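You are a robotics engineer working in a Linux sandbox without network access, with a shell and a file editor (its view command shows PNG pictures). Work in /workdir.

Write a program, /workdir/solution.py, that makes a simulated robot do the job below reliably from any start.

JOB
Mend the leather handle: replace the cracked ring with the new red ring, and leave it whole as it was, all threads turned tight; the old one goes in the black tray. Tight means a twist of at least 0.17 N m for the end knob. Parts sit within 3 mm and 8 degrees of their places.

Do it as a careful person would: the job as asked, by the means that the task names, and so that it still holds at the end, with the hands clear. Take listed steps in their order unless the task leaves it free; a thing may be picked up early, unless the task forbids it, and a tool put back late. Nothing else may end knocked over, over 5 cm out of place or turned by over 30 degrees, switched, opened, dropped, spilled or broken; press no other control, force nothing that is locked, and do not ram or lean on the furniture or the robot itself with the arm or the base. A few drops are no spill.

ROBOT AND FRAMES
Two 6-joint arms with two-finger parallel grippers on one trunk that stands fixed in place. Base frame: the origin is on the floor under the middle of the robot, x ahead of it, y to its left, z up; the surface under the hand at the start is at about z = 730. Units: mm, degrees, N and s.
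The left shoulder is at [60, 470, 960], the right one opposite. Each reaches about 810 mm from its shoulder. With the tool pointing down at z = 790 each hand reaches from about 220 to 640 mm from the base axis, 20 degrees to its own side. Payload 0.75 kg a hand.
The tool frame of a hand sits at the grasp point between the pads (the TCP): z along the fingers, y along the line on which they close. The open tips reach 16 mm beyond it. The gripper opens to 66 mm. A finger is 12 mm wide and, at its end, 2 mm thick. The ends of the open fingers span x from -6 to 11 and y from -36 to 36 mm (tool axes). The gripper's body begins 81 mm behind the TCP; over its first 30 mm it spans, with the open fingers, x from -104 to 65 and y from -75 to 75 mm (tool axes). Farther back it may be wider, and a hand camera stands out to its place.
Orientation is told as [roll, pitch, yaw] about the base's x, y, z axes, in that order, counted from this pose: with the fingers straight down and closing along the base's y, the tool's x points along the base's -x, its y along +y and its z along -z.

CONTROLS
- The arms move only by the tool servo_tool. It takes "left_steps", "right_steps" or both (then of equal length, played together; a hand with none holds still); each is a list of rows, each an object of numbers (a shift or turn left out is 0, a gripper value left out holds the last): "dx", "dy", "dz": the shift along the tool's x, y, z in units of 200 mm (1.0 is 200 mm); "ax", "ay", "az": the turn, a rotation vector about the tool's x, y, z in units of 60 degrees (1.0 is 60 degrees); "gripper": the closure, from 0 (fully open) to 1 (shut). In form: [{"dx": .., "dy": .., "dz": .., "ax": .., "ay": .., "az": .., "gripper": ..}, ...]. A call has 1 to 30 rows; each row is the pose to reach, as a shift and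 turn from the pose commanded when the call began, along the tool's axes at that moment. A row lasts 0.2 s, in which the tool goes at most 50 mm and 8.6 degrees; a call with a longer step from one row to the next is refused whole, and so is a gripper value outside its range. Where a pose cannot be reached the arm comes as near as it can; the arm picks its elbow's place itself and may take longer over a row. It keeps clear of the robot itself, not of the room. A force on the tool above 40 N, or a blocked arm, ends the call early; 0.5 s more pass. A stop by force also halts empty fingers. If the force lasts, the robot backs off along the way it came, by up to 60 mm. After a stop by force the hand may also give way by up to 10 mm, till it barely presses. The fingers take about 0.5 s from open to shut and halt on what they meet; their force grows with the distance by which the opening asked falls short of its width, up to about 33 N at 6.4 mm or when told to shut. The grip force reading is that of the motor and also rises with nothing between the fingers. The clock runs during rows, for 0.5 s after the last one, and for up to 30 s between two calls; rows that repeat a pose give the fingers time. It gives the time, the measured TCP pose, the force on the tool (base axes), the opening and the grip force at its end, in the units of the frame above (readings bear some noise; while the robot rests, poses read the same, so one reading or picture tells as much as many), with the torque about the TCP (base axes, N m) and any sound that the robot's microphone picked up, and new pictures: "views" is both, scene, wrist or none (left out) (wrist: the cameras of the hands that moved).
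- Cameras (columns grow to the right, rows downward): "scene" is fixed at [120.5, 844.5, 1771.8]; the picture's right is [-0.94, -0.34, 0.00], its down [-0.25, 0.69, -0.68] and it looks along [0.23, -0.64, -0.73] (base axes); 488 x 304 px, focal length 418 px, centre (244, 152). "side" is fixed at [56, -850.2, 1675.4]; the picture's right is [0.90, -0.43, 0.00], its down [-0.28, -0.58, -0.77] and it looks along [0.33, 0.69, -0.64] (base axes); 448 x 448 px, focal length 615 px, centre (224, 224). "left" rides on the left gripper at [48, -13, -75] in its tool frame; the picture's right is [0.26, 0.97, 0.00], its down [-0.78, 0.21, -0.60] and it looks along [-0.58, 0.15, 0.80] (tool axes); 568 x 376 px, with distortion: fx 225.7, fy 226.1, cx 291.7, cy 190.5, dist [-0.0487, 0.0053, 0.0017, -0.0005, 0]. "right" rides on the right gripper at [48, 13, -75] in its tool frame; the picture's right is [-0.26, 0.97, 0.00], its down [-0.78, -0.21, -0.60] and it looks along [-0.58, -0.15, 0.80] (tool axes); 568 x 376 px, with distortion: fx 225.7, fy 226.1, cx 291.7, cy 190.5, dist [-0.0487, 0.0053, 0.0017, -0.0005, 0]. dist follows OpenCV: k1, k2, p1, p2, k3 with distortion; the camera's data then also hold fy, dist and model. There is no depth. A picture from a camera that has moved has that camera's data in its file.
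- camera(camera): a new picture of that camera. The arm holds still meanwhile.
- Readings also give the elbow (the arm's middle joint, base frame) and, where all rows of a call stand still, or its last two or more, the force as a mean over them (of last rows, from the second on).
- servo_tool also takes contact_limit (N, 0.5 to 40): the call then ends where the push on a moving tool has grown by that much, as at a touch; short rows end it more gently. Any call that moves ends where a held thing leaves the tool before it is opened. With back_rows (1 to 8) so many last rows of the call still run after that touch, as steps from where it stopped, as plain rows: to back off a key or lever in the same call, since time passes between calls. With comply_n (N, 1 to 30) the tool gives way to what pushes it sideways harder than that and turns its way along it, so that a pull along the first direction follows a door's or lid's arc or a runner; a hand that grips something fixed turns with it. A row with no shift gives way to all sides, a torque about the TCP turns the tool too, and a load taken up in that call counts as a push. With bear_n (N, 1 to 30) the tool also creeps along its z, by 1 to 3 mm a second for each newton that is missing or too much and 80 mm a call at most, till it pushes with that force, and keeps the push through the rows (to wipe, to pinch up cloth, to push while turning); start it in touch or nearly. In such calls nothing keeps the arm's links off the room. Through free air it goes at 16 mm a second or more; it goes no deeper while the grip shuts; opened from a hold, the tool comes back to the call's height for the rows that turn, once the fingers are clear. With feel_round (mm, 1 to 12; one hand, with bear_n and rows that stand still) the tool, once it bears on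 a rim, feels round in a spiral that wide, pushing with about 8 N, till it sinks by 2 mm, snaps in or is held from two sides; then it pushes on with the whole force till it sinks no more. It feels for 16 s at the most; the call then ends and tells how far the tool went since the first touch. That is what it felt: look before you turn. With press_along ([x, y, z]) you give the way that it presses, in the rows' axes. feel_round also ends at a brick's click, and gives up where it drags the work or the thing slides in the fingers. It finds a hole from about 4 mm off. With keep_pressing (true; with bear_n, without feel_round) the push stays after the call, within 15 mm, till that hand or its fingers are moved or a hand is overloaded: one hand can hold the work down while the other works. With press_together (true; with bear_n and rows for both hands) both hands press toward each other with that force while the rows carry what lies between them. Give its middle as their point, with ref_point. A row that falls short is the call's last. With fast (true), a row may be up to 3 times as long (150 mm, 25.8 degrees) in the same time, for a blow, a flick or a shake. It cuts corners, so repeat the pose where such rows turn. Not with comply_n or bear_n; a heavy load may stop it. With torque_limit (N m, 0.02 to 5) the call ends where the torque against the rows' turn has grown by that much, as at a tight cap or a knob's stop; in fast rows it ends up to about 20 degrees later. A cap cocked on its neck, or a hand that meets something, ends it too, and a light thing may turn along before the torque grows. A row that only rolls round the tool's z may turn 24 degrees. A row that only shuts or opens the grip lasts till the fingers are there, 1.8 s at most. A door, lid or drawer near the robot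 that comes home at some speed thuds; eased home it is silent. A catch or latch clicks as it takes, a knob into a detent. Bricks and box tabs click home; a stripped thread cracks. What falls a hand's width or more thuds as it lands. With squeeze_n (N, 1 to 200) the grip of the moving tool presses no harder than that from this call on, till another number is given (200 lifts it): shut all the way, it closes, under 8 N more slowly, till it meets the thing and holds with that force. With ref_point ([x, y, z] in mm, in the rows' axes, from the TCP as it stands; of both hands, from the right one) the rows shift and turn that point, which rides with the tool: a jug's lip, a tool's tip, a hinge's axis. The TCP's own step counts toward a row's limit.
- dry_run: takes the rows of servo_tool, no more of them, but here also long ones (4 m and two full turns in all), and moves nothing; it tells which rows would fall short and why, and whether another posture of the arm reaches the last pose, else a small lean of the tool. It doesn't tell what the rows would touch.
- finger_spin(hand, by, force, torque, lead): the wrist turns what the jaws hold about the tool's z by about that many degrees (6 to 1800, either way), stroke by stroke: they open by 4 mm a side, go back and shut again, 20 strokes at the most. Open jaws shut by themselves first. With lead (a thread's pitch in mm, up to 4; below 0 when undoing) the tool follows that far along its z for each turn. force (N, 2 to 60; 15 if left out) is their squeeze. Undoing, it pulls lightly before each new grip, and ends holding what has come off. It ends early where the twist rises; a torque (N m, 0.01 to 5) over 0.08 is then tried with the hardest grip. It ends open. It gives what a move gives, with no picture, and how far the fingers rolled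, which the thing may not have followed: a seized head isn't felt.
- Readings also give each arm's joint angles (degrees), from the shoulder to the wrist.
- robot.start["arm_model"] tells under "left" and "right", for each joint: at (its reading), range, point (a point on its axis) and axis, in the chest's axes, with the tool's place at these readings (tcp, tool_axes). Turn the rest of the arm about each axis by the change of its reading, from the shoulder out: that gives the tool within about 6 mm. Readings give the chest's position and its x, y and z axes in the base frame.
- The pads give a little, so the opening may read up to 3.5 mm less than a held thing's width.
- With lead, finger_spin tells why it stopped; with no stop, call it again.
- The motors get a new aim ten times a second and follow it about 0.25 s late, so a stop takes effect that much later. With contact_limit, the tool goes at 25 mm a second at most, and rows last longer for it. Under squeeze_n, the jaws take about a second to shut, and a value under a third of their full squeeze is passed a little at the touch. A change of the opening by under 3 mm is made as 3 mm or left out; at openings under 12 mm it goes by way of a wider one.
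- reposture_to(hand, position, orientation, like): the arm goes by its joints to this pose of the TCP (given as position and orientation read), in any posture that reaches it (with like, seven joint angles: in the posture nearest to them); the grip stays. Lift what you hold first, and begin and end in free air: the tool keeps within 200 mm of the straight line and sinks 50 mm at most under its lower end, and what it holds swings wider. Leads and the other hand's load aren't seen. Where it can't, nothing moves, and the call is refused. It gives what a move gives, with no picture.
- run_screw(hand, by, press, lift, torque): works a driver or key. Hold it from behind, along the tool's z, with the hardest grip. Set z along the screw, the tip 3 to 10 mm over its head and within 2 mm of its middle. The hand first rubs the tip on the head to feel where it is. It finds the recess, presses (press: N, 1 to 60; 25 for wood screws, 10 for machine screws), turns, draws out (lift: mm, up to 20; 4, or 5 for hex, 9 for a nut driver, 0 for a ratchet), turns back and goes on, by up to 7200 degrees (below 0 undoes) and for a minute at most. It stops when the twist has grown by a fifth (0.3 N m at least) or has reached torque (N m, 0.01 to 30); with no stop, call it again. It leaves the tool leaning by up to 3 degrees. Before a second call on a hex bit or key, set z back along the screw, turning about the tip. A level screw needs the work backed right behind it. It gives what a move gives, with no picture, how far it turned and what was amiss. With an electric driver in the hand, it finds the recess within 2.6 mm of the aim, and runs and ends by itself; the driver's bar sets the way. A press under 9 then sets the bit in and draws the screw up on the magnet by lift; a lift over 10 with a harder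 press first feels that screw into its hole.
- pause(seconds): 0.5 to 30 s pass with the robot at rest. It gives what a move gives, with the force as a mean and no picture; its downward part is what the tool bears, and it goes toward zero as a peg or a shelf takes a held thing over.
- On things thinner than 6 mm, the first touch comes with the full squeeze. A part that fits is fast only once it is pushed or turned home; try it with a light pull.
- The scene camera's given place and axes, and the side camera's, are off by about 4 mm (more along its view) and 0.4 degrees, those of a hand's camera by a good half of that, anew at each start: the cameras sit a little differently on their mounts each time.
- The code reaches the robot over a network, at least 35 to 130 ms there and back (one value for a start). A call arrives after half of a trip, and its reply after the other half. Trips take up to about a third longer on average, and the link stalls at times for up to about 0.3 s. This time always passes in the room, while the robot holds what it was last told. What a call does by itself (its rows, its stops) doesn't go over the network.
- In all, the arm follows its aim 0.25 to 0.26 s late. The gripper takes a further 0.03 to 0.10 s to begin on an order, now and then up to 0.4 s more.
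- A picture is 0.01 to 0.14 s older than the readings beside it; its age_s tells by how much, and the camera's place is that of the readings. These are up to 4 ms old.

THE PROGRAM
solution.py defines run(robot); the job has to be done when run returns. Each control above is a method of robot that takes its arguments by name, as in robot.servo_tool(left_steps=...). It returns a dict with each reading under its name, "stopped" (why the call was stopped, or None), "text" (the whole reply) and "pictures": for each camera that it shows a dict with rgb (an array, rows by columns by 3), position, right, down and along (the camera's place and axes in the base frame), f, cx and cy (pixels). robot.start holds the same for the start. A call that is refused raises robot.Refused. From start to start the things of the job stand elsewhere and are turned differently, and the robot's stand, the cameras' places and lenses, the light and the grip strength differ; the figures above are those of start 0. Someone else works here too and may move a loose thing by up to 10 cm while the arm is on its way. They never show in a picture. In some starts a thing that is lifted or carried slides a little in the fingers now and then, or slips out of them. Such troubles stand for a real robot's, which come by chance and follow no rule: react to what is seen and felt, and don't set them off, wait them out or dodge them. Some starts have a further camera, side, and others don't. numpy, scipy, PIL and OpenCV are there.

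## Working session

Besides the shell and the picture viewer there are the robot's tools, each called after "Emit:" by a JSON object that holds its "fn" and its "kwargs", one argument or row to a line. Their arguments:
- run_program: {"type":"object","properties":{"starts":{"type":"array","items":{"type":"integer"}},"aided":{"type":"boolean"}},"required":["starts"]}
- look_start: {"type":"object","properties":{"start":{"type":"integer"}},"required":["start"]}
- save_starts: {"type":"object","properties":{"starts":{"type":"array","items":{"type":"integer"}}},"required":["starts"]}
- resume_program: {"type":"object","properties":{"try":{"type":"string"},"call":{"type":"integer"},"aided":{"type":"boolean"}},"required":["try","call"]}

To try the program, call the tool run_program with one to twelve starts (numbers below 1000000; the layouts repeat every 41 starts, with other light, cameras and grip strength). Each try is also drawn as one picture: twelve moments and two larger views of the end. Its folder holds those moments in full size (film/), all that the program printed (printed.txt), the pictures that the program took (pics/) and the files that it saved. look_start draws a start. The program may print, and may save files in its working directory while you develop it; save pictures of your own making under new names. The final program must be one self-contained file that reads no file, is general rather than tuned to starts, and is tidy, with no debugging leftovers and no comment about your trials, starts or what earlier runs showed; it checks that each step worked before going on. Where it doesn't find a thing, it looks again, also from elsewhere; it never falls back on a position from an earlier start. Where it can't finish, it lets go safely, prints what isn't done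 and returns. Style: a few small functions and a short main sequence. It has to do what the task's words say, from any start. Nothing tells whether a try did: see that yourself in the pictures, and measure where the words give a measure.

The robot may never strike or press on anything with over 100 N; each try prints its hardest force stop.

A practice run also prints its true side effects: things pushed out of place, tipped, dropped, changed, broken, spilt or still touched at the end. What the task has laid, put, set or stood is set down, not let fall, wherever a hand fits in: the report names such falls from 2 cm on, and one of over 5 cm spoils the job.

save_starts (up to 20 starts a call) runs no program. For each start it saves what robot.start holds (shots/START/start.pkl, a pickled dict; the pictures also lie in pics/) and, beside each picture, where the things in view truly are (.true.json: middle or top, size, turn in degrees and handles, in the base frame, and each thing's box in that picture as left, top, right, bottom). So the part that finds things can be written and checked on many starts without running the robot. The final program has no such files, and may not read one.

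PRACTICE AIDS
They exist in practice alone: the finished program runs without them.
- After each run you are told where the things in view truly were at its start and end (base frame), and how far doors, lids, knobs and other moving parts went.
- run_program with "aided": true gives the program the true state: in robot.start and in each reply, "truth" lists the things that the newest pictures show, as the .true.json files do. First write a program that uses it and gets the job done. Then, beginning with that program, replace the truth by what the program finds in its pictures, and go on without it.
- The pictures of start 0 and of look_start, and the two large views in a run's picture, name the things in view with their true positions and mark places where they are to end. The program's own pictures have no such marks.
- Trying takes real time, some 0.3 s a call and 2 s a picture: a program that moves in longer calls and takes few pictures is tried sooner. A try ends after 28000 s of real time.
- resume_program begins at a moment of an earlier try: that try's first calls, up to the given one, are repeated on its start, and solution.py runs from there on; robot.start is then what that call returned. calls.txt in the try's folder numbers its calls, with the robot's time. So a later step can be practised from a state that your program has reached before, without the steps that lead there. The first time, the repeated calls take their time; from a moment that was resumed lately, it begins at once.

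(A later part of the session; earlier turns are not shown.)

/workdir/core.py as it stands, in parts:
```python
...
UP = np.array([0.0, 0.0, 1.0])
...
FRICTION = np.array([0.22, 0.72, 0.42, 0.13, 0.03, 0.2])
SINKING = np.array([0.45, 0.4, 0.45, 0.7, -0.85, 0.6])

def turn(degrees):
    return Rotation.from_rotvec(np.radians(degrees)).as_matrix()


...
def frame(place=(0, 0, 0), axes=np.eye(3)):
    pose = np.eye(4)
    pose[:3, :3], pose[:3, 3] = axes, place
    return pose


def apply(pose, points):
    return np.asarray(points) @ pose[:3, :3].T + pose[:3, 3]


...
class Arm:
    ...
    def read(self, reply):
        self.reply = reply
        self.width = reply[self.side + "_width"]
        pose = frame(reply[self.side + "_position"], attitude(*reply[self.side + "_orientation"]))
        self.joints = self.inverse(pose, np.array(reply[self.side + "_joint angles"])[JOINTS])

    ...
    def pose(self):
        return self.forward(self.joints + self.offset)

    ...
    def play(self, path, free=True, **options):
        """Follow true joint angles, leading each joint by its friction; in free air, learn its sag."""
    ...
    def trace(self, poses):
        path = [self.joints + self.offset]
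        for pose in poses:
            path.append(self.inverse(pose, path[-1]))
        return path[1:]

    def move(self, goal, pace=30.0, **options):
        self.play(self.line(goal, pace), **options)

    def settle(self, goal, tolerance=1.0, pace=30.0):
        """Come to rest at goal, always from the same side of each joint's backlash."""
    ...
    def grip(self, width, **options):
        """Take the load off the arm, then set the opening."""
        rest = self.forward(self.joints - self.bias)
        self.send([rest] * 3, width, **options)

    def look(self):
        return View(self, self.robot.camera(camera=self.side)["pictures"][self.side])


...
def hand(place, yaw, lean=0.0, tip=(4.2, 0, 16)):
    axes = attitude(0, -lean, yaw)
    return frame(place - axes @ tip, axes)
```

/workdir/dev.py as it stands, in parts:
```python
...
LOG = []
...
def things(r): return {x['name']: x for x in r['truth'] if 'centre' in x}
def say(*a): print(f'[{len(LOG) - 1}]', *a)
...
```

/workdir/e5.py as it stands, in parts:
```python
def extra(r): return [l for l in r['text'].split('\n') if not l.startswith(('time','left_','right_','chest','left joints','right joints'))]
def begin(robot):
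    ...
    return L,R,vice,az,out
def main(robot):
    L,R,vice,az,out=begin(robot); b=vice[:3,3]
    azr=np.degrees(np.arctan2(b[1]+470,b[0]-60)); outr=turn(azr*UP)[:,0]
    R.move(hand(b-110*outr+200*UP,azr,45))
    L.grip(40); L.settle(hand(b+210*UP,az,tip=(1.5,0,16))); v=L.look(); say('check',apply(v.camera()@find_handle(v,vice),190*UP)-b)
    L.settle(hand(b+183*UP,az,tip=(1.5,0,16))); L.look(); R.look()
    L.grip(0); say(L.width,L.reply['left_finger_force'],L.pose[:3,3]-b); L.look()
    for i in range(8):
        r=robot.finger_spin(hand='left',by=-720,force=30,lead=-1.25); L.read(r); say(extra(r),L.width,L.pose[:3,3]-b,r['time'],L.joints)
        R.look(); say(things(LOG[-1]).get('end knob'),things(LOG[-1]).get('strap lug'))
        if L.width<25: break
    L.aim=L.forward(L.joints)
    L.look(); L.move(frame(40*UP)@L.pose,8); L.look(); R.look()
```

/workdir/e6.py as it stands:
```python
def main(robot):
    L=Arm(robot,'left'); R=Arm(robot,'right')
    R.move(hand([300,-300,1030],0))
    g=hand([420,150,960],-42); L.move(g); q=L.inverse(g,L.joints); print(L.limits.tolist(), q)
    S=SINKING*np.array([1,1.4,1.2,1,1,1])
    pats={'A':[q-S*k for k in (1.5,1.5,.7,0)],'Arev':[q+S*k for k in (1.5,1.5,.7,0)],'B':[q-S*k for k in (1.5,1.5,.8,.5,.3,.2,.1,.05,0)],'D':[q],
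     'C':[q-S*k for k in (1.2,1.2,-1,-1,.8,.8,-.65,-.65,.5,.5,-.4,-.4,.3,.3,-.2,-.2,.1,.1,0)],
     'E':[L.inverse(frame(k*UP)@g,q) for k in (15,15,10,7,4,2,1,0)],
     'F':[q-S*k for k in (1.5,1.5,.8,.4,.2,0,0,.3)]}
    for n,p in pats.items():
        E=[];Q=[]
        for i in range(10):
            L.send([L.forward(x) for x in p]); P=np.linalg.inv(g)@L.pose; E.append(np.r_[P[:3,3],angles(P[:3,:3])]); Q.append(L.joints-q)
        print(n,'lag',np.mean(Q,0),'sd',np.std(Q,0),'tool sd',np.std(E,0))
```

```bash
cd /workdir && sed -i 's/SINKING = np.array(\[0.45, 0.4, 0.45, 0.7, -0.85, 0.6\])/SINKING = np.array([0.45, 0.3, 0.4, -0.8, -0.7, 0.6])/' core.py && python3 - <<'E'
s=open('/workdir/e5.py').read()
open('/workdir/beg.py','w').write(s[:s.index('def main')])
E
cat > e7.py <<'E'
PAD=(3.8,0,16)
def spin(L,b,pose,a0,a1,z0,z1,**o):
    L.play(L.trace([frame(b+(z0+(z1-z0)*s)*UP,turn((a0+(a1-a0)*s)*UP))@frame(-b)@pose for s in np.linspace(0,1,int(abs(a1-a0)/7.5)+2)]),**o)
def main(robot):
    L,R,vice,az,out=begin(robot); b=vice[:3,3]
    azr=np.degrees(np.arctan2(b[1]+470,b[0]-60)); outr=turn(azr*UP)[:,0]
    R.move(hand(b-130*outr+200*UP,azr,50))
    L.grip(36); g=hand(b+184*UP,az,tip=PAD); H=100
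    L.move(hand(b+215*UP,az-H,tip=PAD)); rise=0
    for i in range(20):
        L.settle(hand(b+(184+rise)*UP,az-H,tip=PAD),1.2); L.grip(0); w=L.width; p0=L.pose[:3,3]-b
        spin(L,b,g,-H,H,rise,rise+2*H/360,free=False); rise+=2*H/360; p1=L.pose[:3,3]-b; F=L.reply['left_contact_force']
        L.move(frame(7*UP)@L.pose,3,free=False); p2=L.pose[:3,3]-b
        say(i,w,p0,p1,p2-p1,F,L.reply['left_contact_force'],extra(L.reply))
        if p2[2]-p1[2]>4: break
        L.grip(36); spin(L,b,g,H,-H,rise+4,rise+4)
    R.look()
    L.move(frame(15*UP)@L.pose,5)
    spots=[(430,560),(370,560),(430,500),(370,500),(430,270),(365,275),(305,265),(300,-40)]
    parts=[('knob',180,4),('lug',172,2),('ferrule',162,3),('brown',148,4),('cream',134,4),('green',120,4),('cream',106,4),('cracked',92,6.5)]
    for (n,z,h),s in zip(parts,spots):
        yaw=az
        if n!='knob':
            L.move(hand(b+215*UP-25*out,az)); L.grip(42); L.settle(hand(b+205*UP,az)); L.look()
            if n=='lug': yaw=things(LOG[-1])['strap lug']['yaw']; say('lug',yaw)
            L.settle(hand(b+(z+h)*UP,yaw,tip=PAD)); L.look(); L.grip(0); say(n,L.width,L.pose[:3,3]-b); R.look()
            L.move(hand(b+(200+h)*UP,yaw,tip=PAD),8,free=False); say(L.width,L.pose[:3,3]-b,extra(L.reply))
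        L.settle(hand(b+(204+h)*UP+turn(yaw*UP)[:,0]*16,yaw,tip=PAD)); L.look(); R.look()
        y2=20 if n!='cracked' else -70
        L.move(hand([*s,b[2]+215],y2,tip=PAD)); L.move(hand([*s,b[2]+h+15],y2,tip=PAD))
        L.move(hand([*s,b[2]+h-7],y2,tip=PAD),4,free=False); say('down',apply(L.pose,PAD)-[*s,b[2]+h],L.reply['left_contact_force'],extra(L.reply))
        L.grip(42); L.settle(hand([*s,b[2]+35],y2,tip=PAD),2,10); L.look()
        L.move(hand([*s,b[2]+215],y2,tip=PAD)); L.look()
E
cat core.py beg.py e7.py dev.py > solution.py
```

```text
(no output)
```

Emit:
{"fn": "run_program", "kwargs": {
  "starts": [13],
  "aided": true
}}

```text
start 13: the program ran to its end; ended at 548 s after 257 calls; force stops 0; side effects: hr cracked is still touched; picture: runs/009_start13/film.png
truly, at the start (base frame, mm): handle vice middle [360.0, 105.0, 825.0], turned -90.0 degrees; brown ring middle [359.0, 105.0, 801.0], turned -90.0 degrees; cream ring middle [359.0, 105.0, 815.0], turned -90.0 degrees; red ring middle [347.0, 381.0, 741.0], turned -90.0 degrees; cream ring middle [359.0, 105.0, 843.0], turned -90.0 degrees; green ring middle [359.0, 105.0, 857.0], turned -90.0 degrees; cream ring middle [359.0, 105.0, 871.0], turned -90.0 degrees; brown ring middle [359.0, 105.0, 885.0], turned -90.0 degrees; ferrule middle [359.0, 105.0, 897.0], turned -90.0 degrees; strap lug middle [359.0, 94.0, 906.0], turned -90.0 degrees; end knob middle [359.0, 105.0, 921.0], turned -90.0 degrees; cracked ring middle [359.0, 105.0, 829.0], turned -90.0 degrees; black tray top [360.0, -165.0, 734.0], turned -90.0 degrees; black tray middle [360.0, -165.0, 737.0], turned -90.0 degrees; spares tray middle [347.0, 381.0, 737.0], turned -90.0 degrees
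truly, at the end (base frame, mm): handle vice middle [360.0, 106.0, 825.0], turned -90.0 degrees; brown ring middle [359.0, 106.0, 801.0], turned -90.0 degrees; cream ring middle [359.0, 106.0, 815.0], turned -90.0 degrees; red ring middle [347.0, 381.0, 741.0], turned -90.0 degrees; cream ring middle [310.0, 262.0, 737.0], turned -18.0 degrees; green ring middle [368.0, 270.0, 737.0], turned -18.0 degrees; cream ring middle [435.0, 265.0, 737.0], turned -19.0 degrees; brown ring middle [435.0, 266.0, 751.0], turned -19.0 degrees; ferrule middle [377.0, 493.0, 735.0], turned -17.0 degrees; strap lug middle [388.0, 558.0, 734.0], turned 20.0 degrees; end knob middle [436.0, 557.0, 741.0], turned -86.0 degrees; cracked ring middle [329.0, 0.0, 941.0], turned -103.0 degrees; black tray top [360.0, -165.0, 734.0], turned -90.0 degrees; black tray middle [360.0, -165.0, 737.0], turned -90.0 degrees; leaflet middle [661.0, 156.0, 863.0], turned -96.0 degrees; spares tray middle [347.0, 381.0, 737.0], turned -90.0 degrees
 21.2 [ -2.82  -2.47 203.8 ] [  3.58   2.82 204.39] [-1.38  1.61  1.19] [3.6, -3.7, -1.3] [-0.8, -0.2, -16.9] []
[77] 9 21.9 [ -3.22  -2.57 204.91] [  3.38   2.62 205.69] [-0.6   0.81  0.44] [3.9, -3.6, -0.2] [0.8, -0.3, -16.3] []
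[83] 10 21.4 [ -2.73  -2.18 205.59] [  2.88   2.62 205.89] [ 0.61 -0.89  6.38] [2.3, -1.9, 0.1] [0.5, -0.3, -1.9] []
[92] down [ 1.33 -0.3  -1.19] [-3.5, 0.1, 13.6] []
[102] lug -90.0
[105] lug 21.9 [  0.3   -3.56 189.35]
[107] 21.9 [  0.66  -3.92 218.59] []
[114] down [ 3.45 -2.93 -0.74] [-6.5, -2.2, 20.5] []
[128] ferrule 25.3 [  2.57  -3.28 180.28]
[130] 0.0 [  1.65  -3.21 219.12] ['stopped in row 9 (left hand): the held thing left the tool; the commanded pose is now the measured one']
[137] down [-0.14 -5.58 -4.97] [-2.8, -1.8, 8.6] []
[151] brown 25.3 [  3.51  -3.09 168.26]
[153] 25.3 [  2.14  -2.02 219.9 ] []
[161] down [ 2.75 -4.74 -5.08] [-1.7, -0.1, 9.0] []
[177] cream 24.1 [  3.35  -3.33 154.05]
[179] 24.1 [  2.14  -3.12 221.19] []
[185] down [ 1.43 -2.37 -0.51] [-2.9, 2.0, 12.6] []
[201] green 24.0 [  2.29  -3.15 140.1 ]
[203] 24.0 [  2.55  -3.02 220.68] []
[210] down [-0.44 -3.87 -0.5 ] [-6.1, 3.7, 20.5] []
[227] cream 24.0 [  2.92  -3.37 126.82]
[229] 24.0 [  2.34  -3.8  220.39] []
[235] down [ 1.7  -2.26 -0.04] [-4.8, 5.2, 26.5] []
[248] cracked 24.0 [  2.37  -3.07 114.51]
[250] 24.0 [  2.25  -2.42 222.49] []
Traceback (most recent call last):
  File "solution.py", line 361, in run
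    try: main(Spy(robot))
         ~~~~^^^^^^^^^^^^
  File "solution.py", line 335, in main
    L.move(hand([*s,b[2]+h-7],y2,tip=PAD),4,free=False); say('down',apply(L.pose,PAD)-[*s,b[2]+h],L.reply['left_contact_force'],extra(L.reply))
    ~~~~~~^^^^^^^^^^^^^^^^^^^^^^^^^^^^^^^^^^^^^^^^^^^^^
  File "solution.py", line 132, in move
    self.play(self.line(goal, pace), **options)
    ~~~~~~~~~^^^^^^^^^^^^^^^^^^^^^^^^^^^^^^^^^^
  File "solution.py", line 114, in play
    self.send(aims, **options)
    ~~~~~~~~~^^^^^^^^^^^^^^^^^
  File "solution.py", line 101, in send
    self.read(self.robot.servo_tool(**{self.side + "_steps": rows}, **options))
              ~~~~~~~~~~~~~~~~~~~~~^^^^^^^^^^^^^^^^^^^^^^^^^^^^^^^^^^^^^^^^^^^
  File "solution.py", line 348, in call
    r = getattr(s.r, name)(**kw)
Refused: row 1 steps farther than a row can; nothing moved
```

```bash
cd /workdir && head -c 4500 runs/009*/printed.txt; ls -l --time-style=full-iso runs/009*/ runs/008*/printed.txt runs/008*/solution.py runs/007*/{printed.txt,solution.py} e6.py e5.py| cut -c24-; ls -l --time-style=full-iso runs/009*/pics/*.png | awk '{print $7,$9}' | sed -n '1~6p'
```

```text
mount [-3.61  0.87  3.35]
offsets [ 0.01 -0.03  0.5  -1.11  1.78 -0.01 -6.39 -5.93 -0.43  0.98] 
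 [[-0.   -0.   -0.02  0.01 -0.04  0.  ]]
offsets [-0.   -0.36  0.97 -1.12  1.6  -0.14 -1.03 -0.75 -0.67 -0.18] 
 [[-0.17 -0.09  0.29  0.03 -0.06  0.05]
 [ 0.17  0.09 -0.32 -0.02  0.01 -0.05]]
offsets [-0.02 -0.13  0.7  -1.    1.63 -0.29  1.49  0.3  -1.03 -0.18] 
 [[-0.48 -0.11  0.26 -0.07 -0.15  0.13]
 [-0.22  0.19 -0.39 -0.1  -0.06  0.02]
 [ 0.7  -0.08  0.09  0.2   0.12 -0.15]]
offsets [ 0.01 -0.21  0.78 -1.06  1.49 -0.08  0.13  0.41 -0.95  0.16] 
 [[-0.46 -0.23  0.44  0.07 -0.22  0.13]
 [-0.16 -0.08 -0.21  0.01 -0.15  0.03]
 [ 0.74 -0.31  0.27  0.33  0.05 -0.14]
 [-0.11  0.61 -0.54 -0.38  0.26 -0.02]]
offsets [ 0.    0.7  -0.84 -1.06  2.29 -0.13  3.32  2.73  0.07 -0.04] 
 [[-0.45 -0.22  0.69  0.01 -0.14  0.15]
 [ 0.02  0.07 -0.1  -0.04 -0.07  0.04]
 [ 0.82 -0.2   0.3   0.27  0.12 -0.14]
 [-0.01  0.65 -0.52 -0.44  0.33 -0.01]
 [-0.38 -0.29 -0.36  0.18 -0.26 -0.05]]
[21] 0 21.8 [ -2.45  -2.49 200.16] [  3.18   1.72 200.97] [-0.7   1.01  0.55] [3.1, -4.0, -0.9] [0.9, -1.0, -15.3] []
[27] 1 21.8 [ -3.62  -2.88 200.19] [  4.07   2.81 200.66] [-1.19  1.51  1.08] [4.6, -5.9, 0.8] [0.1, -1.2, -12.8] []
[33] 2 21.8 [ -2.43  -2.48 200.99] [  3.28   2.11 201.66] [-0.2   0.1   0.11] [2.7, -3.4, -0.7] [2.1, -2.0, -12.7] []
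[39] 3 21.8 [ -2.73  -2.78 200.77] [  3.67   2.71 201.26] [-0.09  0.1   0.11] [4.7, -5.3, -1.5] [3.5, -3.4, -12.2] []
[45] 4 21.4 [ -3.02  -2.67 201.9 ] [  3.48   2.71 202.67] [-0.3   0.3   0.21] [3.5, -3.6, 0.5] [3.2, -4.1, -8.7] []
[51] 5 21.9 [ -2.63  -2.38 202.57] [  3.38   2.62 203.28] [-1.39  1.21  1.07] [5.5, -6.0, -0.4] [0.3, 0.1, -15.4] []
[58] 6 21.2 [ -3.8   -2.98 203.1 ] [  3.98   3.31 203.68] [-0.2   0.2   0.21] [5.0, -3.6, -0.1] [1.3, -1.3, -13.3] []
[65] 7 21.9 [ -2.73  -2.57 203.8 ] [  3.19   2.41 204.27] [-0.4   0.3   0.31] [4.7, -5.8, -1.6] [1.5, -2.3, -13.5] []
[71] 8 21.2 [ -2.82  -2.47 203.8 ] [  3.58   2.82 204.39] [-1.38  1.61  1.19] [3.6, -3.7, -1.3] [-0.8, -0.2, -16.9] []
[77] 9 21.9 [ -3.22  -2.57 204.91] [  3.38   2.62 205.69] [-0.6   0.81  0.44] [3.9, -3.6, -0.2] [0.8, -0.3, -16.3] []
[83] 10 21.4 [ -2.73  -2.18 205.59] [  2.88   2.62 205.89] [ 0.61 -0.89  6.38] [2.3, -1.9, 0.1] [0.5, -0.3, -1.9] []
[92] down [ 1.33 -0.3  -1.19] [-3.5, 0.1, 13.6] []
[102] lug -90.0
[105] lug 21.9 [  0.3   -3.56 189.35]
[107] 21.9 [  0.66  -3.92 218.59] []
[114] down [ 3.45 -2.93 -0.74] [-6.5, -2.2, 20.5] []
[128] ferrule 25.3 [  2.57  -3.28 180.28]
[130] 0.0 [  1.65  -3.21 219.12] ['stopped in row 9 (left hand): the held thing left the tool; the commanded pose is now the measured one']
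[137] down [-0.14 -5.58 -4.97] [-2.8, -1.8, 8.6] []
[151] brown 25.3 [  3.51  -3.09 168.26]
[153] 25.3 [  2.14  -2.02 219.9 ] []
[161] down [ 2.75 -4.74 -5.08] [-1.7, -0.1, 9.0] []
[177] cream 24.1 [  3.35  -3.33 154.05]
[179] 24.1 [  2.14  -3.12 221.19] []
[185] down [ 1.43 -2.37 -0.51] [-2.9, 2.0, 12.6] []
[201] green 24.0 [  2.29  -3.15 140.1 ]
[203] 24.0 [  2.55  -3.02 220.68] []
[210] down [-0.44 -3.87 -0.5 ] [-6.1, 3.7, 20.5] []
[227] cream 24.0 [  2.92  -3.37 126.82]
[229] 24.0 [  2.34  -3.8  220.39] []
[235] down [ 1.7  -2.26 -0.04] [-4.8, 5.2, 26.5] []
[248] cracked 24.0 [  2.37  -3.07 114.51]
[250] 24.0 [  2.25  -2.42 222.49] []
Traceback (most recent call last):
  File "solution.py", line 361, in run
    try: main(Spy(robot))
         ~~~~^^^^^^^^^^^^
  File "solution.py", line 335, in main
    L.move(hand([*s,b[2]+h-7],y2,tip=PAD),4,free=False); say('down',apply(L.pose,PAD)-[*s,b[2]+h],L.reply['left_contact_force'],extra(L.reply))
    ~~~~~~^^^^^^^^^^^^^^^^^^^^^^^^^^^^^^^^^^^^^^^^^^^^^
  File "solution.py", line 132, in move
    self.play(self.line(goal, pace), **options)
    ~~~~~~~~~^^^^^^^^^^^^^^^^^^^^^^^^^^^^^^^^^^
  File "solution.py", line 114, in play
    self.send(aims, **options)
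    ~~~~~~~~~^^^^^^^^^^^^^^^^^
  File "solution.py", line 101, in send
    self.read(self.robot.servo_tool(**{self.side + "_steps": rows}, **options))
              ~~~~~~~~~~~~~~~~~~~~~^^^^^^^^^^^^^^^^^^^^^^^^^^^^^^^^^^^^^^^^^^^
  File "solution.py", line 348, in call
    r = getattr(s.r, name)(**kw)
Refused: row 1 steps farther than a row can; nothing moved
t  1711 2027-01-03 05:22:38.034577327 +0000 e5.py
t   887 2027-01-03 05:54:31.940122270 +0000 e6.py
t  2677 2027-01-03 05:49:28.150959923 +0000 runs/007_start13/printed.txt
t 16148 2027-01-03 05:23:05.788703443 +0000 runs/007_start13/solution.py
t   967 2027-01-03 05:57:07.065256723 +0000 runs/008_start13/printed.txt
t 15324 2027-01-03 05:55:19.590355199 +0000 runs/008_start13/solution.py
t   949 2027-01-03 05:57:09.770976794 +0000 runs/008_start4/printed.txt
t 15324 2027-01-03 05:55:19.625728327 +0000 runs/008_start4/solution.py
t   967 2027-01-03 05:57:07.265346291 +0000 runs/008_start7/printed.txt
t 15324 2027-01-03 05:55:19.590355199 +0000 runs/008_start7/solution.py



t     5513 1970-01-01 00:00:00.000000000 +0000 calls.txt
t     4096 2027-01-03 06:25:05.919038056 +0000 film
t  1376887 1970-01-01 00:00:00.000000000 +0000 film.png
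t 40136989 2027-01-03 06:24:36.155036968 +0000 log.pkl
t     4096 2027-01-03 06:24:31.809376969 +0000 pics
t     4422 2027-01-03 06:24:36.125250802 +0000 printed.txt
t    17818 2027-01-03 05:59:18.278323552 +0000 solution.py
00:00:00.000000000 runs/009_start13/pics/000_left.png
00:00:00.000000000 runs/009_start13/pics/010_left.png
00:00:00.000000000 runs/009_start13/pics/121_left.png
00:00:00.000000000 runs/009_start13/pics/139_right.png
00:00:00.000000000 runs/009_start13/pics/163_left.png
00:00:00.000000000 runs/009_start13/pics/184_right.png
00:00:00.000000000 runs/009_start13/pics/210_left.png
00:00:00.000000000 runs/009_start13/pics/232_left.png
00:00:00.000000000 runs/009_start13/pics/253_left.png
00:00:00.000000000 runs/009_start13/pics/276_left.png
00:00:00.000000000 runs/009_start13/pics/293_right.png
```

```bash
cd /workdir && python3 tl.py 009 80 165; rm -f v/a.png; python3 tl.py 009 show '[i for i in idx if 80<i<170 and "left" in L[i]["pictures"]]' '((170,20,410,220),2,4)'
```

```text
80 settle<main [352.5 106.1 935.2] err [-0.   0.5 -0.4] [-0.09  0.03  0.04  0.14  0.05 -0.45] F [-0.3 -0.7  1.6] -0.03 w 35.9
81 grip<main [353.1 105.3 935.7] F [ 0.8 -0.8 -0.8] 0.06 w 21.4
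82 spin<main [358.7 110.1 936. ] err [ 0.4 -0.3 -0.2] [ 0.03 -0.05  0.13 -0.11 -0.31 -0.26] F [ 2.3 -1.9  0.1] -0.02 w 21.2
83 move<main [359.3 109.2 942.3] err [ 0.6 -0.9 -0.6] [-0.01  0.03  0.08  0.05 -0.42 -0.1 ] F [ 0.5 -0.3 -1.9] 0.0 w 21.2
84 camera
85 move<main [359.5 108.5 955.7] err [ 0.2 -0.8 -1.7] [ 0.04  0.21 -0.01 -0.01 -0.2   0.09] F [ 0.4  0.  -2.9] 0.0 w 21.2
86 settle<main [368.4  92.9 954.4] err [0.1 0.7 0.4] [-0.16  0.01 -0.08  0.25  0.22 -0.15] F [ 1.1 -0.4  1.5] -0.02 w 21.2
87 settle<main [368.5  92.2 953.3] err [ 0.1 -0.  -0.8] [-0.07  0.08  0.01  0.15 -0.04  0.05] F [-1.1  0.  -0.4] -0.05 w 21.2
88 camera
89 camera
90 move<main [433.5 556.5 956.5] err [-0.  -4.8 -4.6] [ 0.21  0.32  0.48  0.98 -0.37 -0.41] F [-1.9 -0.8 -0.2] -0.02 w 21.2
91 move<main [436.4 558.7 765.9] err [ 2.8 -2.6  0.8] [ 0.11  0.05 -0.35  1.12  0.09 -1.05] F [ 1.2 -0.2  0.5] -0.03 w 21.2
92 move<main [434.9 561.  748.9] err [ 1.3 -0.3  5.8] [ 0.15 -0.81 -0.13 -0.18  0.81  0.6 ] F [-3.5  0.1 13.6] 0.02 w 21.2
93 grip<main [432.8 560.4 745.1] F [ 0.3  1.2 -1.5] -0.05 w 42.2
94 settle<main [433.1 560.7 781.4] err [-0.5 -0.6  0.3] [ 0.2  -0.09  0.08 -0.38  0.1   0.55] F [0.3 0.3 0.5] -0.01 w 42.2
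95 camera
96 move<main [431.9 565.3 963. ] err [-1.7  4.   2. ] [-0.56 -0.38  0.11 -0.18  0.01 -0.08] F [ 0.1 -0.3 -1.5] 0.01 w 42.2
97 camera
98 move<main [347.8 126.7 963.2] err [5.2 3.1 2.2] [-0.1  -0.14 -0.2  -1.51  0.    0.86] F [-2.2  2.5 -0.4] 0.04 w 42.2
99 grip<main [348.2 127.1 963.3] F [ 0.   0.2 -0.3] 0.0 w 42.2
100 settle<main [358.7 105.3 950. ] err [ 0.2  1.1 -1. ] [ 0.05  0.08  0.08 -0.36  0.09  0.24] F [0.5 0.1 0.3] -0.04 w 42.2
101 settle<main [359.  103.7 950.8] err [ 0.6 -0.5 -0.3] [ 0.05  0.14 -0.16 -0.16 -0.03  0.19] F [-1.3 -0.1 -0.3] -0.03 w 42.2
102 camera
103 settle<main [355.8 104.1 919.6] err [-0.   0.3 -0.4] [-0.05  0.19 -0.23  0.07  0.36 -0.01] F [-0.1  0.   2.5] -0.02 w 42.2
104 camera
105 grip<main [356.1 104.  919.4] F [ 1.5 -0.5  3.3] 0.01 w 21.9
106 camera
107 move<main [356.5 103.6 948.7] err [ 0.7 -0.1  0.6] [-0.05 -0.08  0.02 -0.01 -0.16 -0.1 ] F [ 1.2  0.7 -2.3] 0.04 w 21.9
108 settle<main [356.8  88.3 952.4] err [1.  0.6 0.3] [-0.18  0.03 -0.11  0.11  0.09 -0.22] F [ 0.5 -0.4 -0.2] -0.05 w 21.9
109 settle<main [355.3  87.6 950.8] err [-0.5 -0.1 -1.3] [ 0.1  -0.02  0.28 -0.12 -0.3   0.11] F [ 1.2 -0.4  0.4] 0.0 w 21.9
110 camera
111 camera
112 move<main [374.1 557.7 958.7] err [ 0.5 -3.6 -2.4] [-0.05  0.34  0.11  1.19 -0.02 -0.73] F [-3.3 -1.2 -2.1] -0.04 w 21.9
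113 move<main [375.9 556.2 763.5] err [ 2.3 -5.1  0.4] [ 0.59  0.01 -0.16  1.16  0.12 -0.76] F [ 0.8 -0.4  0.6] -0.05 w 21.9
114 move<main [376.8 558.4 747.4] err [ 3.3 -2.9  6.3] [ 0.39 -1.08 -0.05  0.85  0.61 -0.34] F [-6.5 -2.2 20.5] 0.03 w 21.9
115 grip<main [377.8 557.5 747. ] F [ 1.4  0.6 -2.3] -0.01 w 42.0
116 settle<main [374.  559.8 781.4] err [ 0.4 -1.5  0.3] [ 0.12 -0.18  0.23  0.4  -0.37 -0.24] F [ 0.7 -0.3  0.6] -0.01 w 42.0
117 camera
118 move<main [371.8 566.8 962.4] err [-1.8  5.5  1.3] [-0.51 -0.52  0.34 -0.87 -0.49  0.69] F [ 0.4  0.4 -2.7] -0.01 w 42.0
119 camera
120 move<main [347.4 126.3 962.6] err [4.8 2.7 1.5] [ 0.07  0.11 -0.44 -1.74  0.31  1.48] F [-2.5  2.4 -1. ] -0.01 w 42.0
121 grip<main [347.7 126.7 962.9] F [ 0.3  0.1 -0.8] -0.01 w 42.0
122 settle<main [360.3 105.5 951.3] err [1.8 1.3 0.2] [-0.3   0.35 -0.61  0.07  0.71 -0.3 ] F [ 0.4 -1.   1.2] -0.06 w 42.0
123 settle<main [358.7 104.9 951.3] err [0.3 0.7 0.2] [-0.06  0.03 -0.09 -0.04  0.21 -0.04] F [-0.1 -0.4 -0.1] -0.04 w 42.0
124 camera
125 settle<main [358.7 105.7 911.4] err [0.5 1.2 0.3] [-0.09 -0.09  0.08 -0.11  0.06 -0.27] F [0.4 0.6 1.8] -0.01 w 42.0
126 settle<main [358.  104.3 910.2] err [-0.3 -0.2 -0.9] [ 0.09  0.03  0.14 -0.13 -0.22  0.22] F [-0.3 -0.9  0.7] -0.03 w 42.0
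127 camera
128 grip<main [358.4 104.2 910.4] F [-0.4  0.1  2.2] 0.0 w 25.3
129 camera
130 move<main [357.5 104.3 949.2] err [-0.8 -0.3  0.1] [ 0.16 -0.03  0.02 -0.16  0.06  0.29] F [-0.3  0.4 -2.5] 0.0 w 0.0 stopped in row 9 (left hand): the held thing left the tool; the commanded pose is now the measured one
131 settle<main [366.9  93.2 953.4] err [-1.5  1.   0.4] [-0.04 -0.35  0.5   0.25 -0.11  0.05] F [-0.4  1.3  0. ] -0.01 w 0.0
132 settle<main [367.6  92.4 952.1] err [-0.8  0.2 -0.9] [ 0.11 -0.07  0.3  -0.15 -0.17 -0.12] F [-0.7  2.6 -0.9] -0.03 w 0.0
133 camera
134 camera
135 move<main [433.4 498.6 959.1] err [-0.2 -2.7 -2. ] [-0.22  0.18  0.17  1.25 -0.12 -0.73] F [-2.8 -0.6 -1.4] -0.02 w 0.0
136 move<main [435.7 496.3 764.4] err [ 2.1 -5.   0.4] [ 0.35  0.1  -0.32  1.34  0.1  -0.83] F [1.6 0.1 1.4] -0.04 w 0.0
137 move<main [433.5 495.7 744.1] err [-0.1 -5.6  2. ] [ 0.83 -0.38  0.15  0.09  0.23  0.03] F [-2.8 -1.8  8.6] 0.06 w 0.0
138 grip<main [434.5 490.3 744.4] F [ 0.9  0.9 -0.5] -0.01 w 42.3
139 settle<main [433.1 498.6 779.8] err [-0.5 -2.7 -1.2] [ 0.44  0.05  0.26 -0.09 -0.41  0.15] F [0.2 0.  1.9] -0.01 w 42.3
140 settle<main [433.7 500.5 781.3] err [ 0.1 -0.8  0.2] [ 0.12 -0.16  0.24 -0.02 -0.39 -0.03] F [0.1 0.3 1.7] 0.01 w 42.3
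141 camera
142 move<main [432.1 506.9 963.3] err [-1.5  5.6  2.2] [-0.49 -0.62  0.38 -0.76 -0.28  0.46] F [ 0.  -0.5 -1.7] 0.01 w 42.3
143 camera
144 move<main [345.6 125.3 962.9] err [3.  1.7 1.9] [ 0.2  -0.18 -0.07 -1.45 -0.08  1.65] F [-1.8  3.1 -1.4] 0.02 w 42.3
145 grip<main [345.8 126.3 963.3] F [-0.5  0.8  0.9] -0.04 w 42.3
146 settle<main [360.2 105.  951.9] err [1.8 0.8 0.8] [-0.12  0.25 -0.57 -0.24  0.57 -0.26] F [ 0.7 -0.5  1.4] -0.02 w 42.3
147 settle<main [358.5 104.3 949.4] err [-0.   0.1 -1.6] [ 0.1   0.3  -0.17 -0.25  0.22 -0.04] F [-0.2  0.6  1.9] -0.04 w 42.3
148 camera
149 settle<main [358.9 104.2 898.4] err [ 0.7 -0.3  0.4] [-0.03  0.27 -0.52 -0.01  0.5   0.13] F [0.6 1.1 0.4] -0.03 w 42.3
150 camera
151 grip<main [359.3 104.4 898.3] F [ 0.4 -0.2  3.3] -0.01 w 25.3
152 camera
153 move<main [357.9 105.5 950. ] err [-0.3  0.9 -0.1] [ 0.02 -0.35  0.57 -0.15 -0.48  0.04] F [ 0.2  0.  -1.4] -0.02 w 25.3
154 settle<main [367.8  93.  953.1] err [-0.6  0.8 -0.9] [-0.02  0.01  0.16  0.05  0.08  0.02] F [-0.5  0.4  0.1] 0.02 w 25.3
155 settle<main [367.8  92.9 953. ] err [-0.6  0.7 -1.1] [-0.06 -0.2   0.54  0.15 -0.38 -0.15] F [0.6 1.  0. ] -0.02 w 25.3
156 settle<main [369.   92.3 954.1] err [0.6 0.1 0.1] [-0.04  0.11 -0.19 -0.05  0.13 -0.08] F [ 0.1 -0.9  1.1] -0.04 w 25.3
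157 camera
158 camera
159 move<main [371.6 498.5 957. ] err [-2.  -2.8 -4.1] [-0.31 -0.02  0.87  1.31 -0.67 -1.06] F [-2.8 -0.3 -0.7] 0.02 w 25.3
160 move<main [376.5 495.9 765. ] err [ 2.9 -5.4 -0.1] [ 0.59  0.28 -0.53  1.33  0.24 -1.23] F [-0.1 -0.8  0.6] 0.01 w 25.3
161 move<main [376.3 496.6 745. ] err [ 2.7 -4.7  1.9] [ 0.75 -0.24 -0.24  0.52  0.19 -0.51] F [-1.7 -0.1  9. ] -0.02 w 25.3
162 grip<main [377.4 493.6 744.8] F [-2.3  0.  -0.9] -0.01 w 42.3
163 settle<main [375.2 500.  781.3] err [ 1.6 -1.3  0.2] [ 0.32  0.17 -0.38 -0.17  0.28 -0.17] F [0.2 0.2 0.8] -0.03 w 42.3
164 settle<main [374.8 500.4 781.7] err [ 1.2 -0.9  0.7] [-0.02 -0.13  0.02  0.58 -0.24 -0.34] F [0.1 0.9 1. ] 0.04 w 42.3
165 camera
[4, 6, 8, 11, 13, 84, 88, 89, 95, 97, 102, 104, 106, 110, 111, 117, 119, 124, 127, 129, 133, 134, 141, 143, 148, 150, 152, 157, 158, 165, 167, 173, 176, 178, 181, 182, 188, 190, 196, 200, 202, 206, 207, 214, 216, 224, 226, 228, 231, 232, 238, 240, 245, 247, 249, 253, 254]
```

View /workdir/v/a.png

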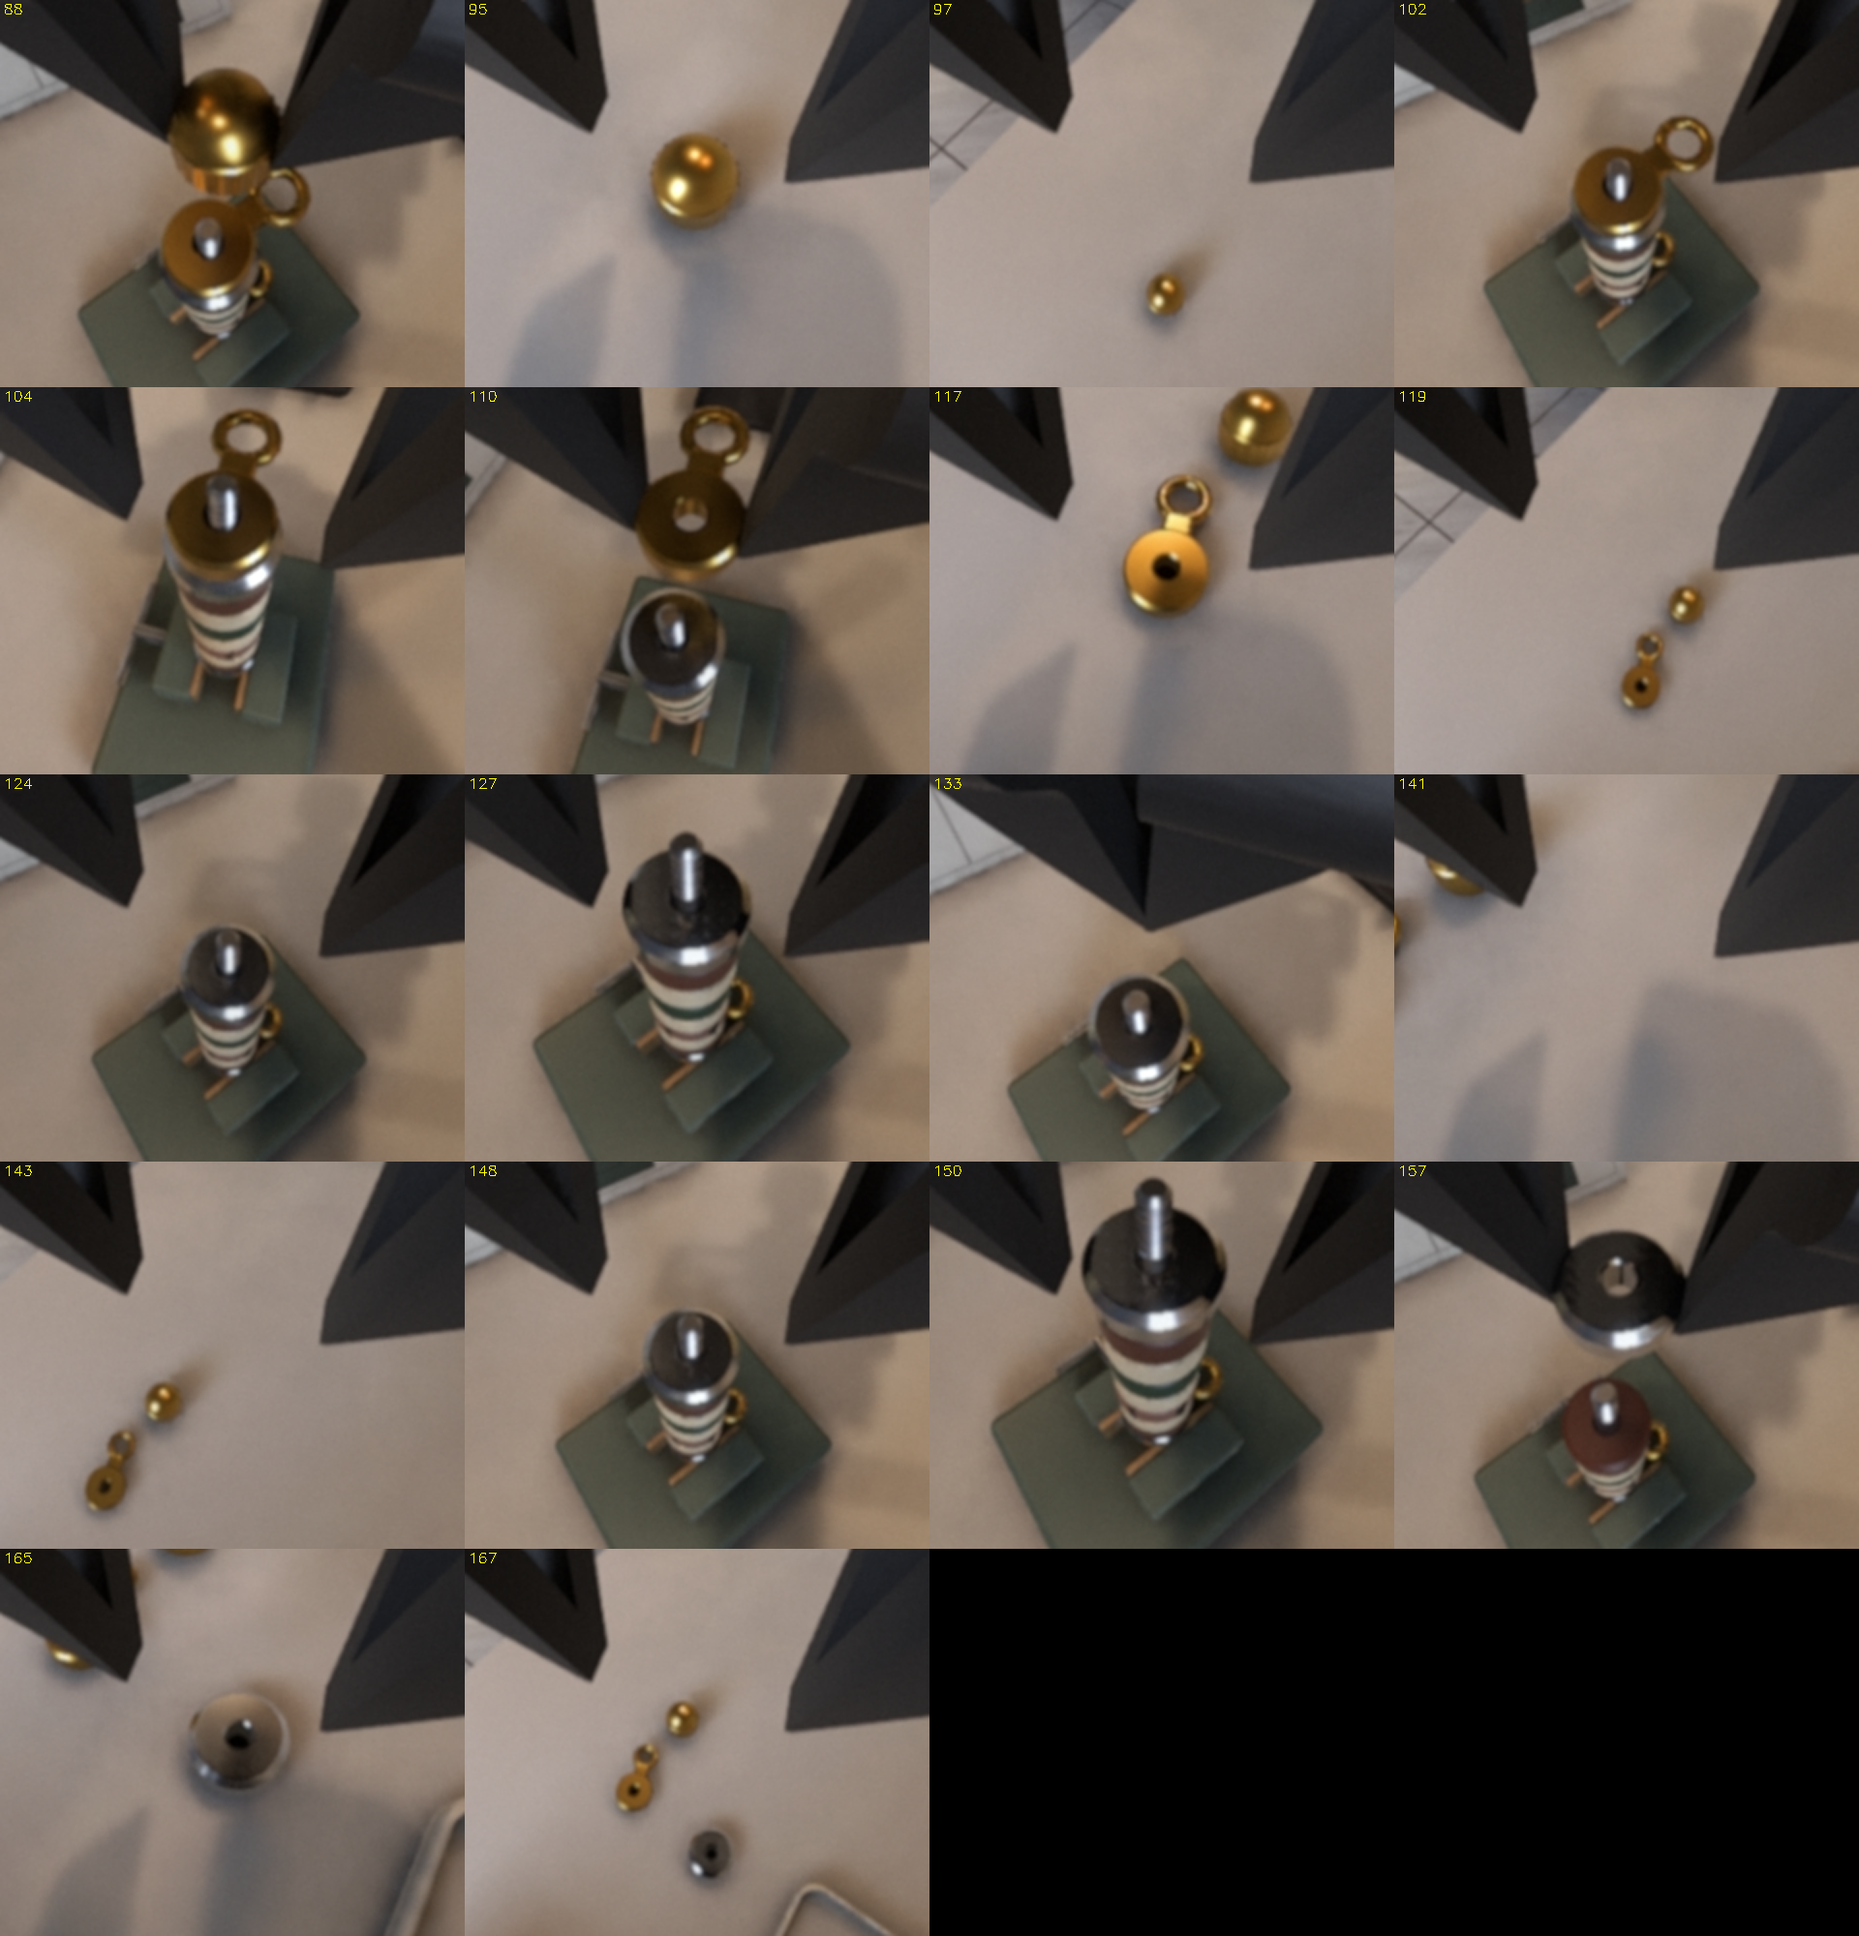

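```bash
cd /workdir && python3 tl.py 009 246 260; rm -f v/a.png; python3 tl.py 009 show '[176,181,188,190,200,206,214,216,226,231,238,240,247,249,253,254]' '((170,20,410,220),2,4)'
```

```text
246 settle<main [358.8 104.9 845.2] err [0.6 0.4 0.6] [-0.06  0.1  -0.32 -0.05  0.46 -0.02] F [0.1 0.7 1.3] -0.04 w 41.8
247 camera
248 grip<main [358.2 104.4 844.6] F [-1.4  0.7  0.8] 0.0 w 24.0
249 camera
250 move<main [358.1 105.1 952.6] err [-0.2  0.5 -0. ] [ 0.04 -0.42  0.67 -0.16 -0.7   0.17] F [ 0.5  0.4 -0.5] 0.06 w 24.0
251 settle<main [368.1  91.2 954.9] err [-0.3 -1.  -1.7] [ 0.09  0.    0.32  0.04 -0.58  0.13] F [ 0.3 -0.8  0.9] -0.02 w 24.0
252 settle<main [368.3  91.3 956.4] err [-0.1 -0.9 -0.2] [ 0.06  0.12 -0.16  0.05 -0.   -0.1 ] F [ 0.9 -0.3  0.6] -0.06 w 24.0
253 camera
254 camera
255 move<main [327.4  -1.5 955.8] err [26.1 42.1 -5.3] [ -4.15 -11.24  22.13  -0.66 -10.41   1.83] F [-2.2  8.2 -3.6] -0.11 w 24.0 left hand out of reach, approached as far as the arm can: row 7 (row 7: the arm would meet the other arm; short by 10.0 mm and 1.0 degrees)
256 move<main [327.4  -1.5 955.8] err [ 26.1  42.1 188.2] [ -4.15 -16.07  -5.98  -0.66  22.53   1.82] F [-2.7  8.2 -3.5] -0.1 w 24.0 left hand out of reach, approached as far as the arm can: row 1 (row 1: the arm would meet the other arm; short by 9.0 mm and 1.0 degrees)
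[4, 6, 8, 11, 13, 84, 88, 89, 95, 97, 102, 104, 106, 110, 111, 117, 119, 124, 127, 129, 133, 134, 141, 143, 148, 150, 152, 157, 158, 165, 167, 173, 176, 178, 181, 182, 188, 190, 196, 200, 202, 206, 207, 214, 216, 224, 226, 228, 231, 232, 238, 240, 245, 247, 249, 253, 254]
```

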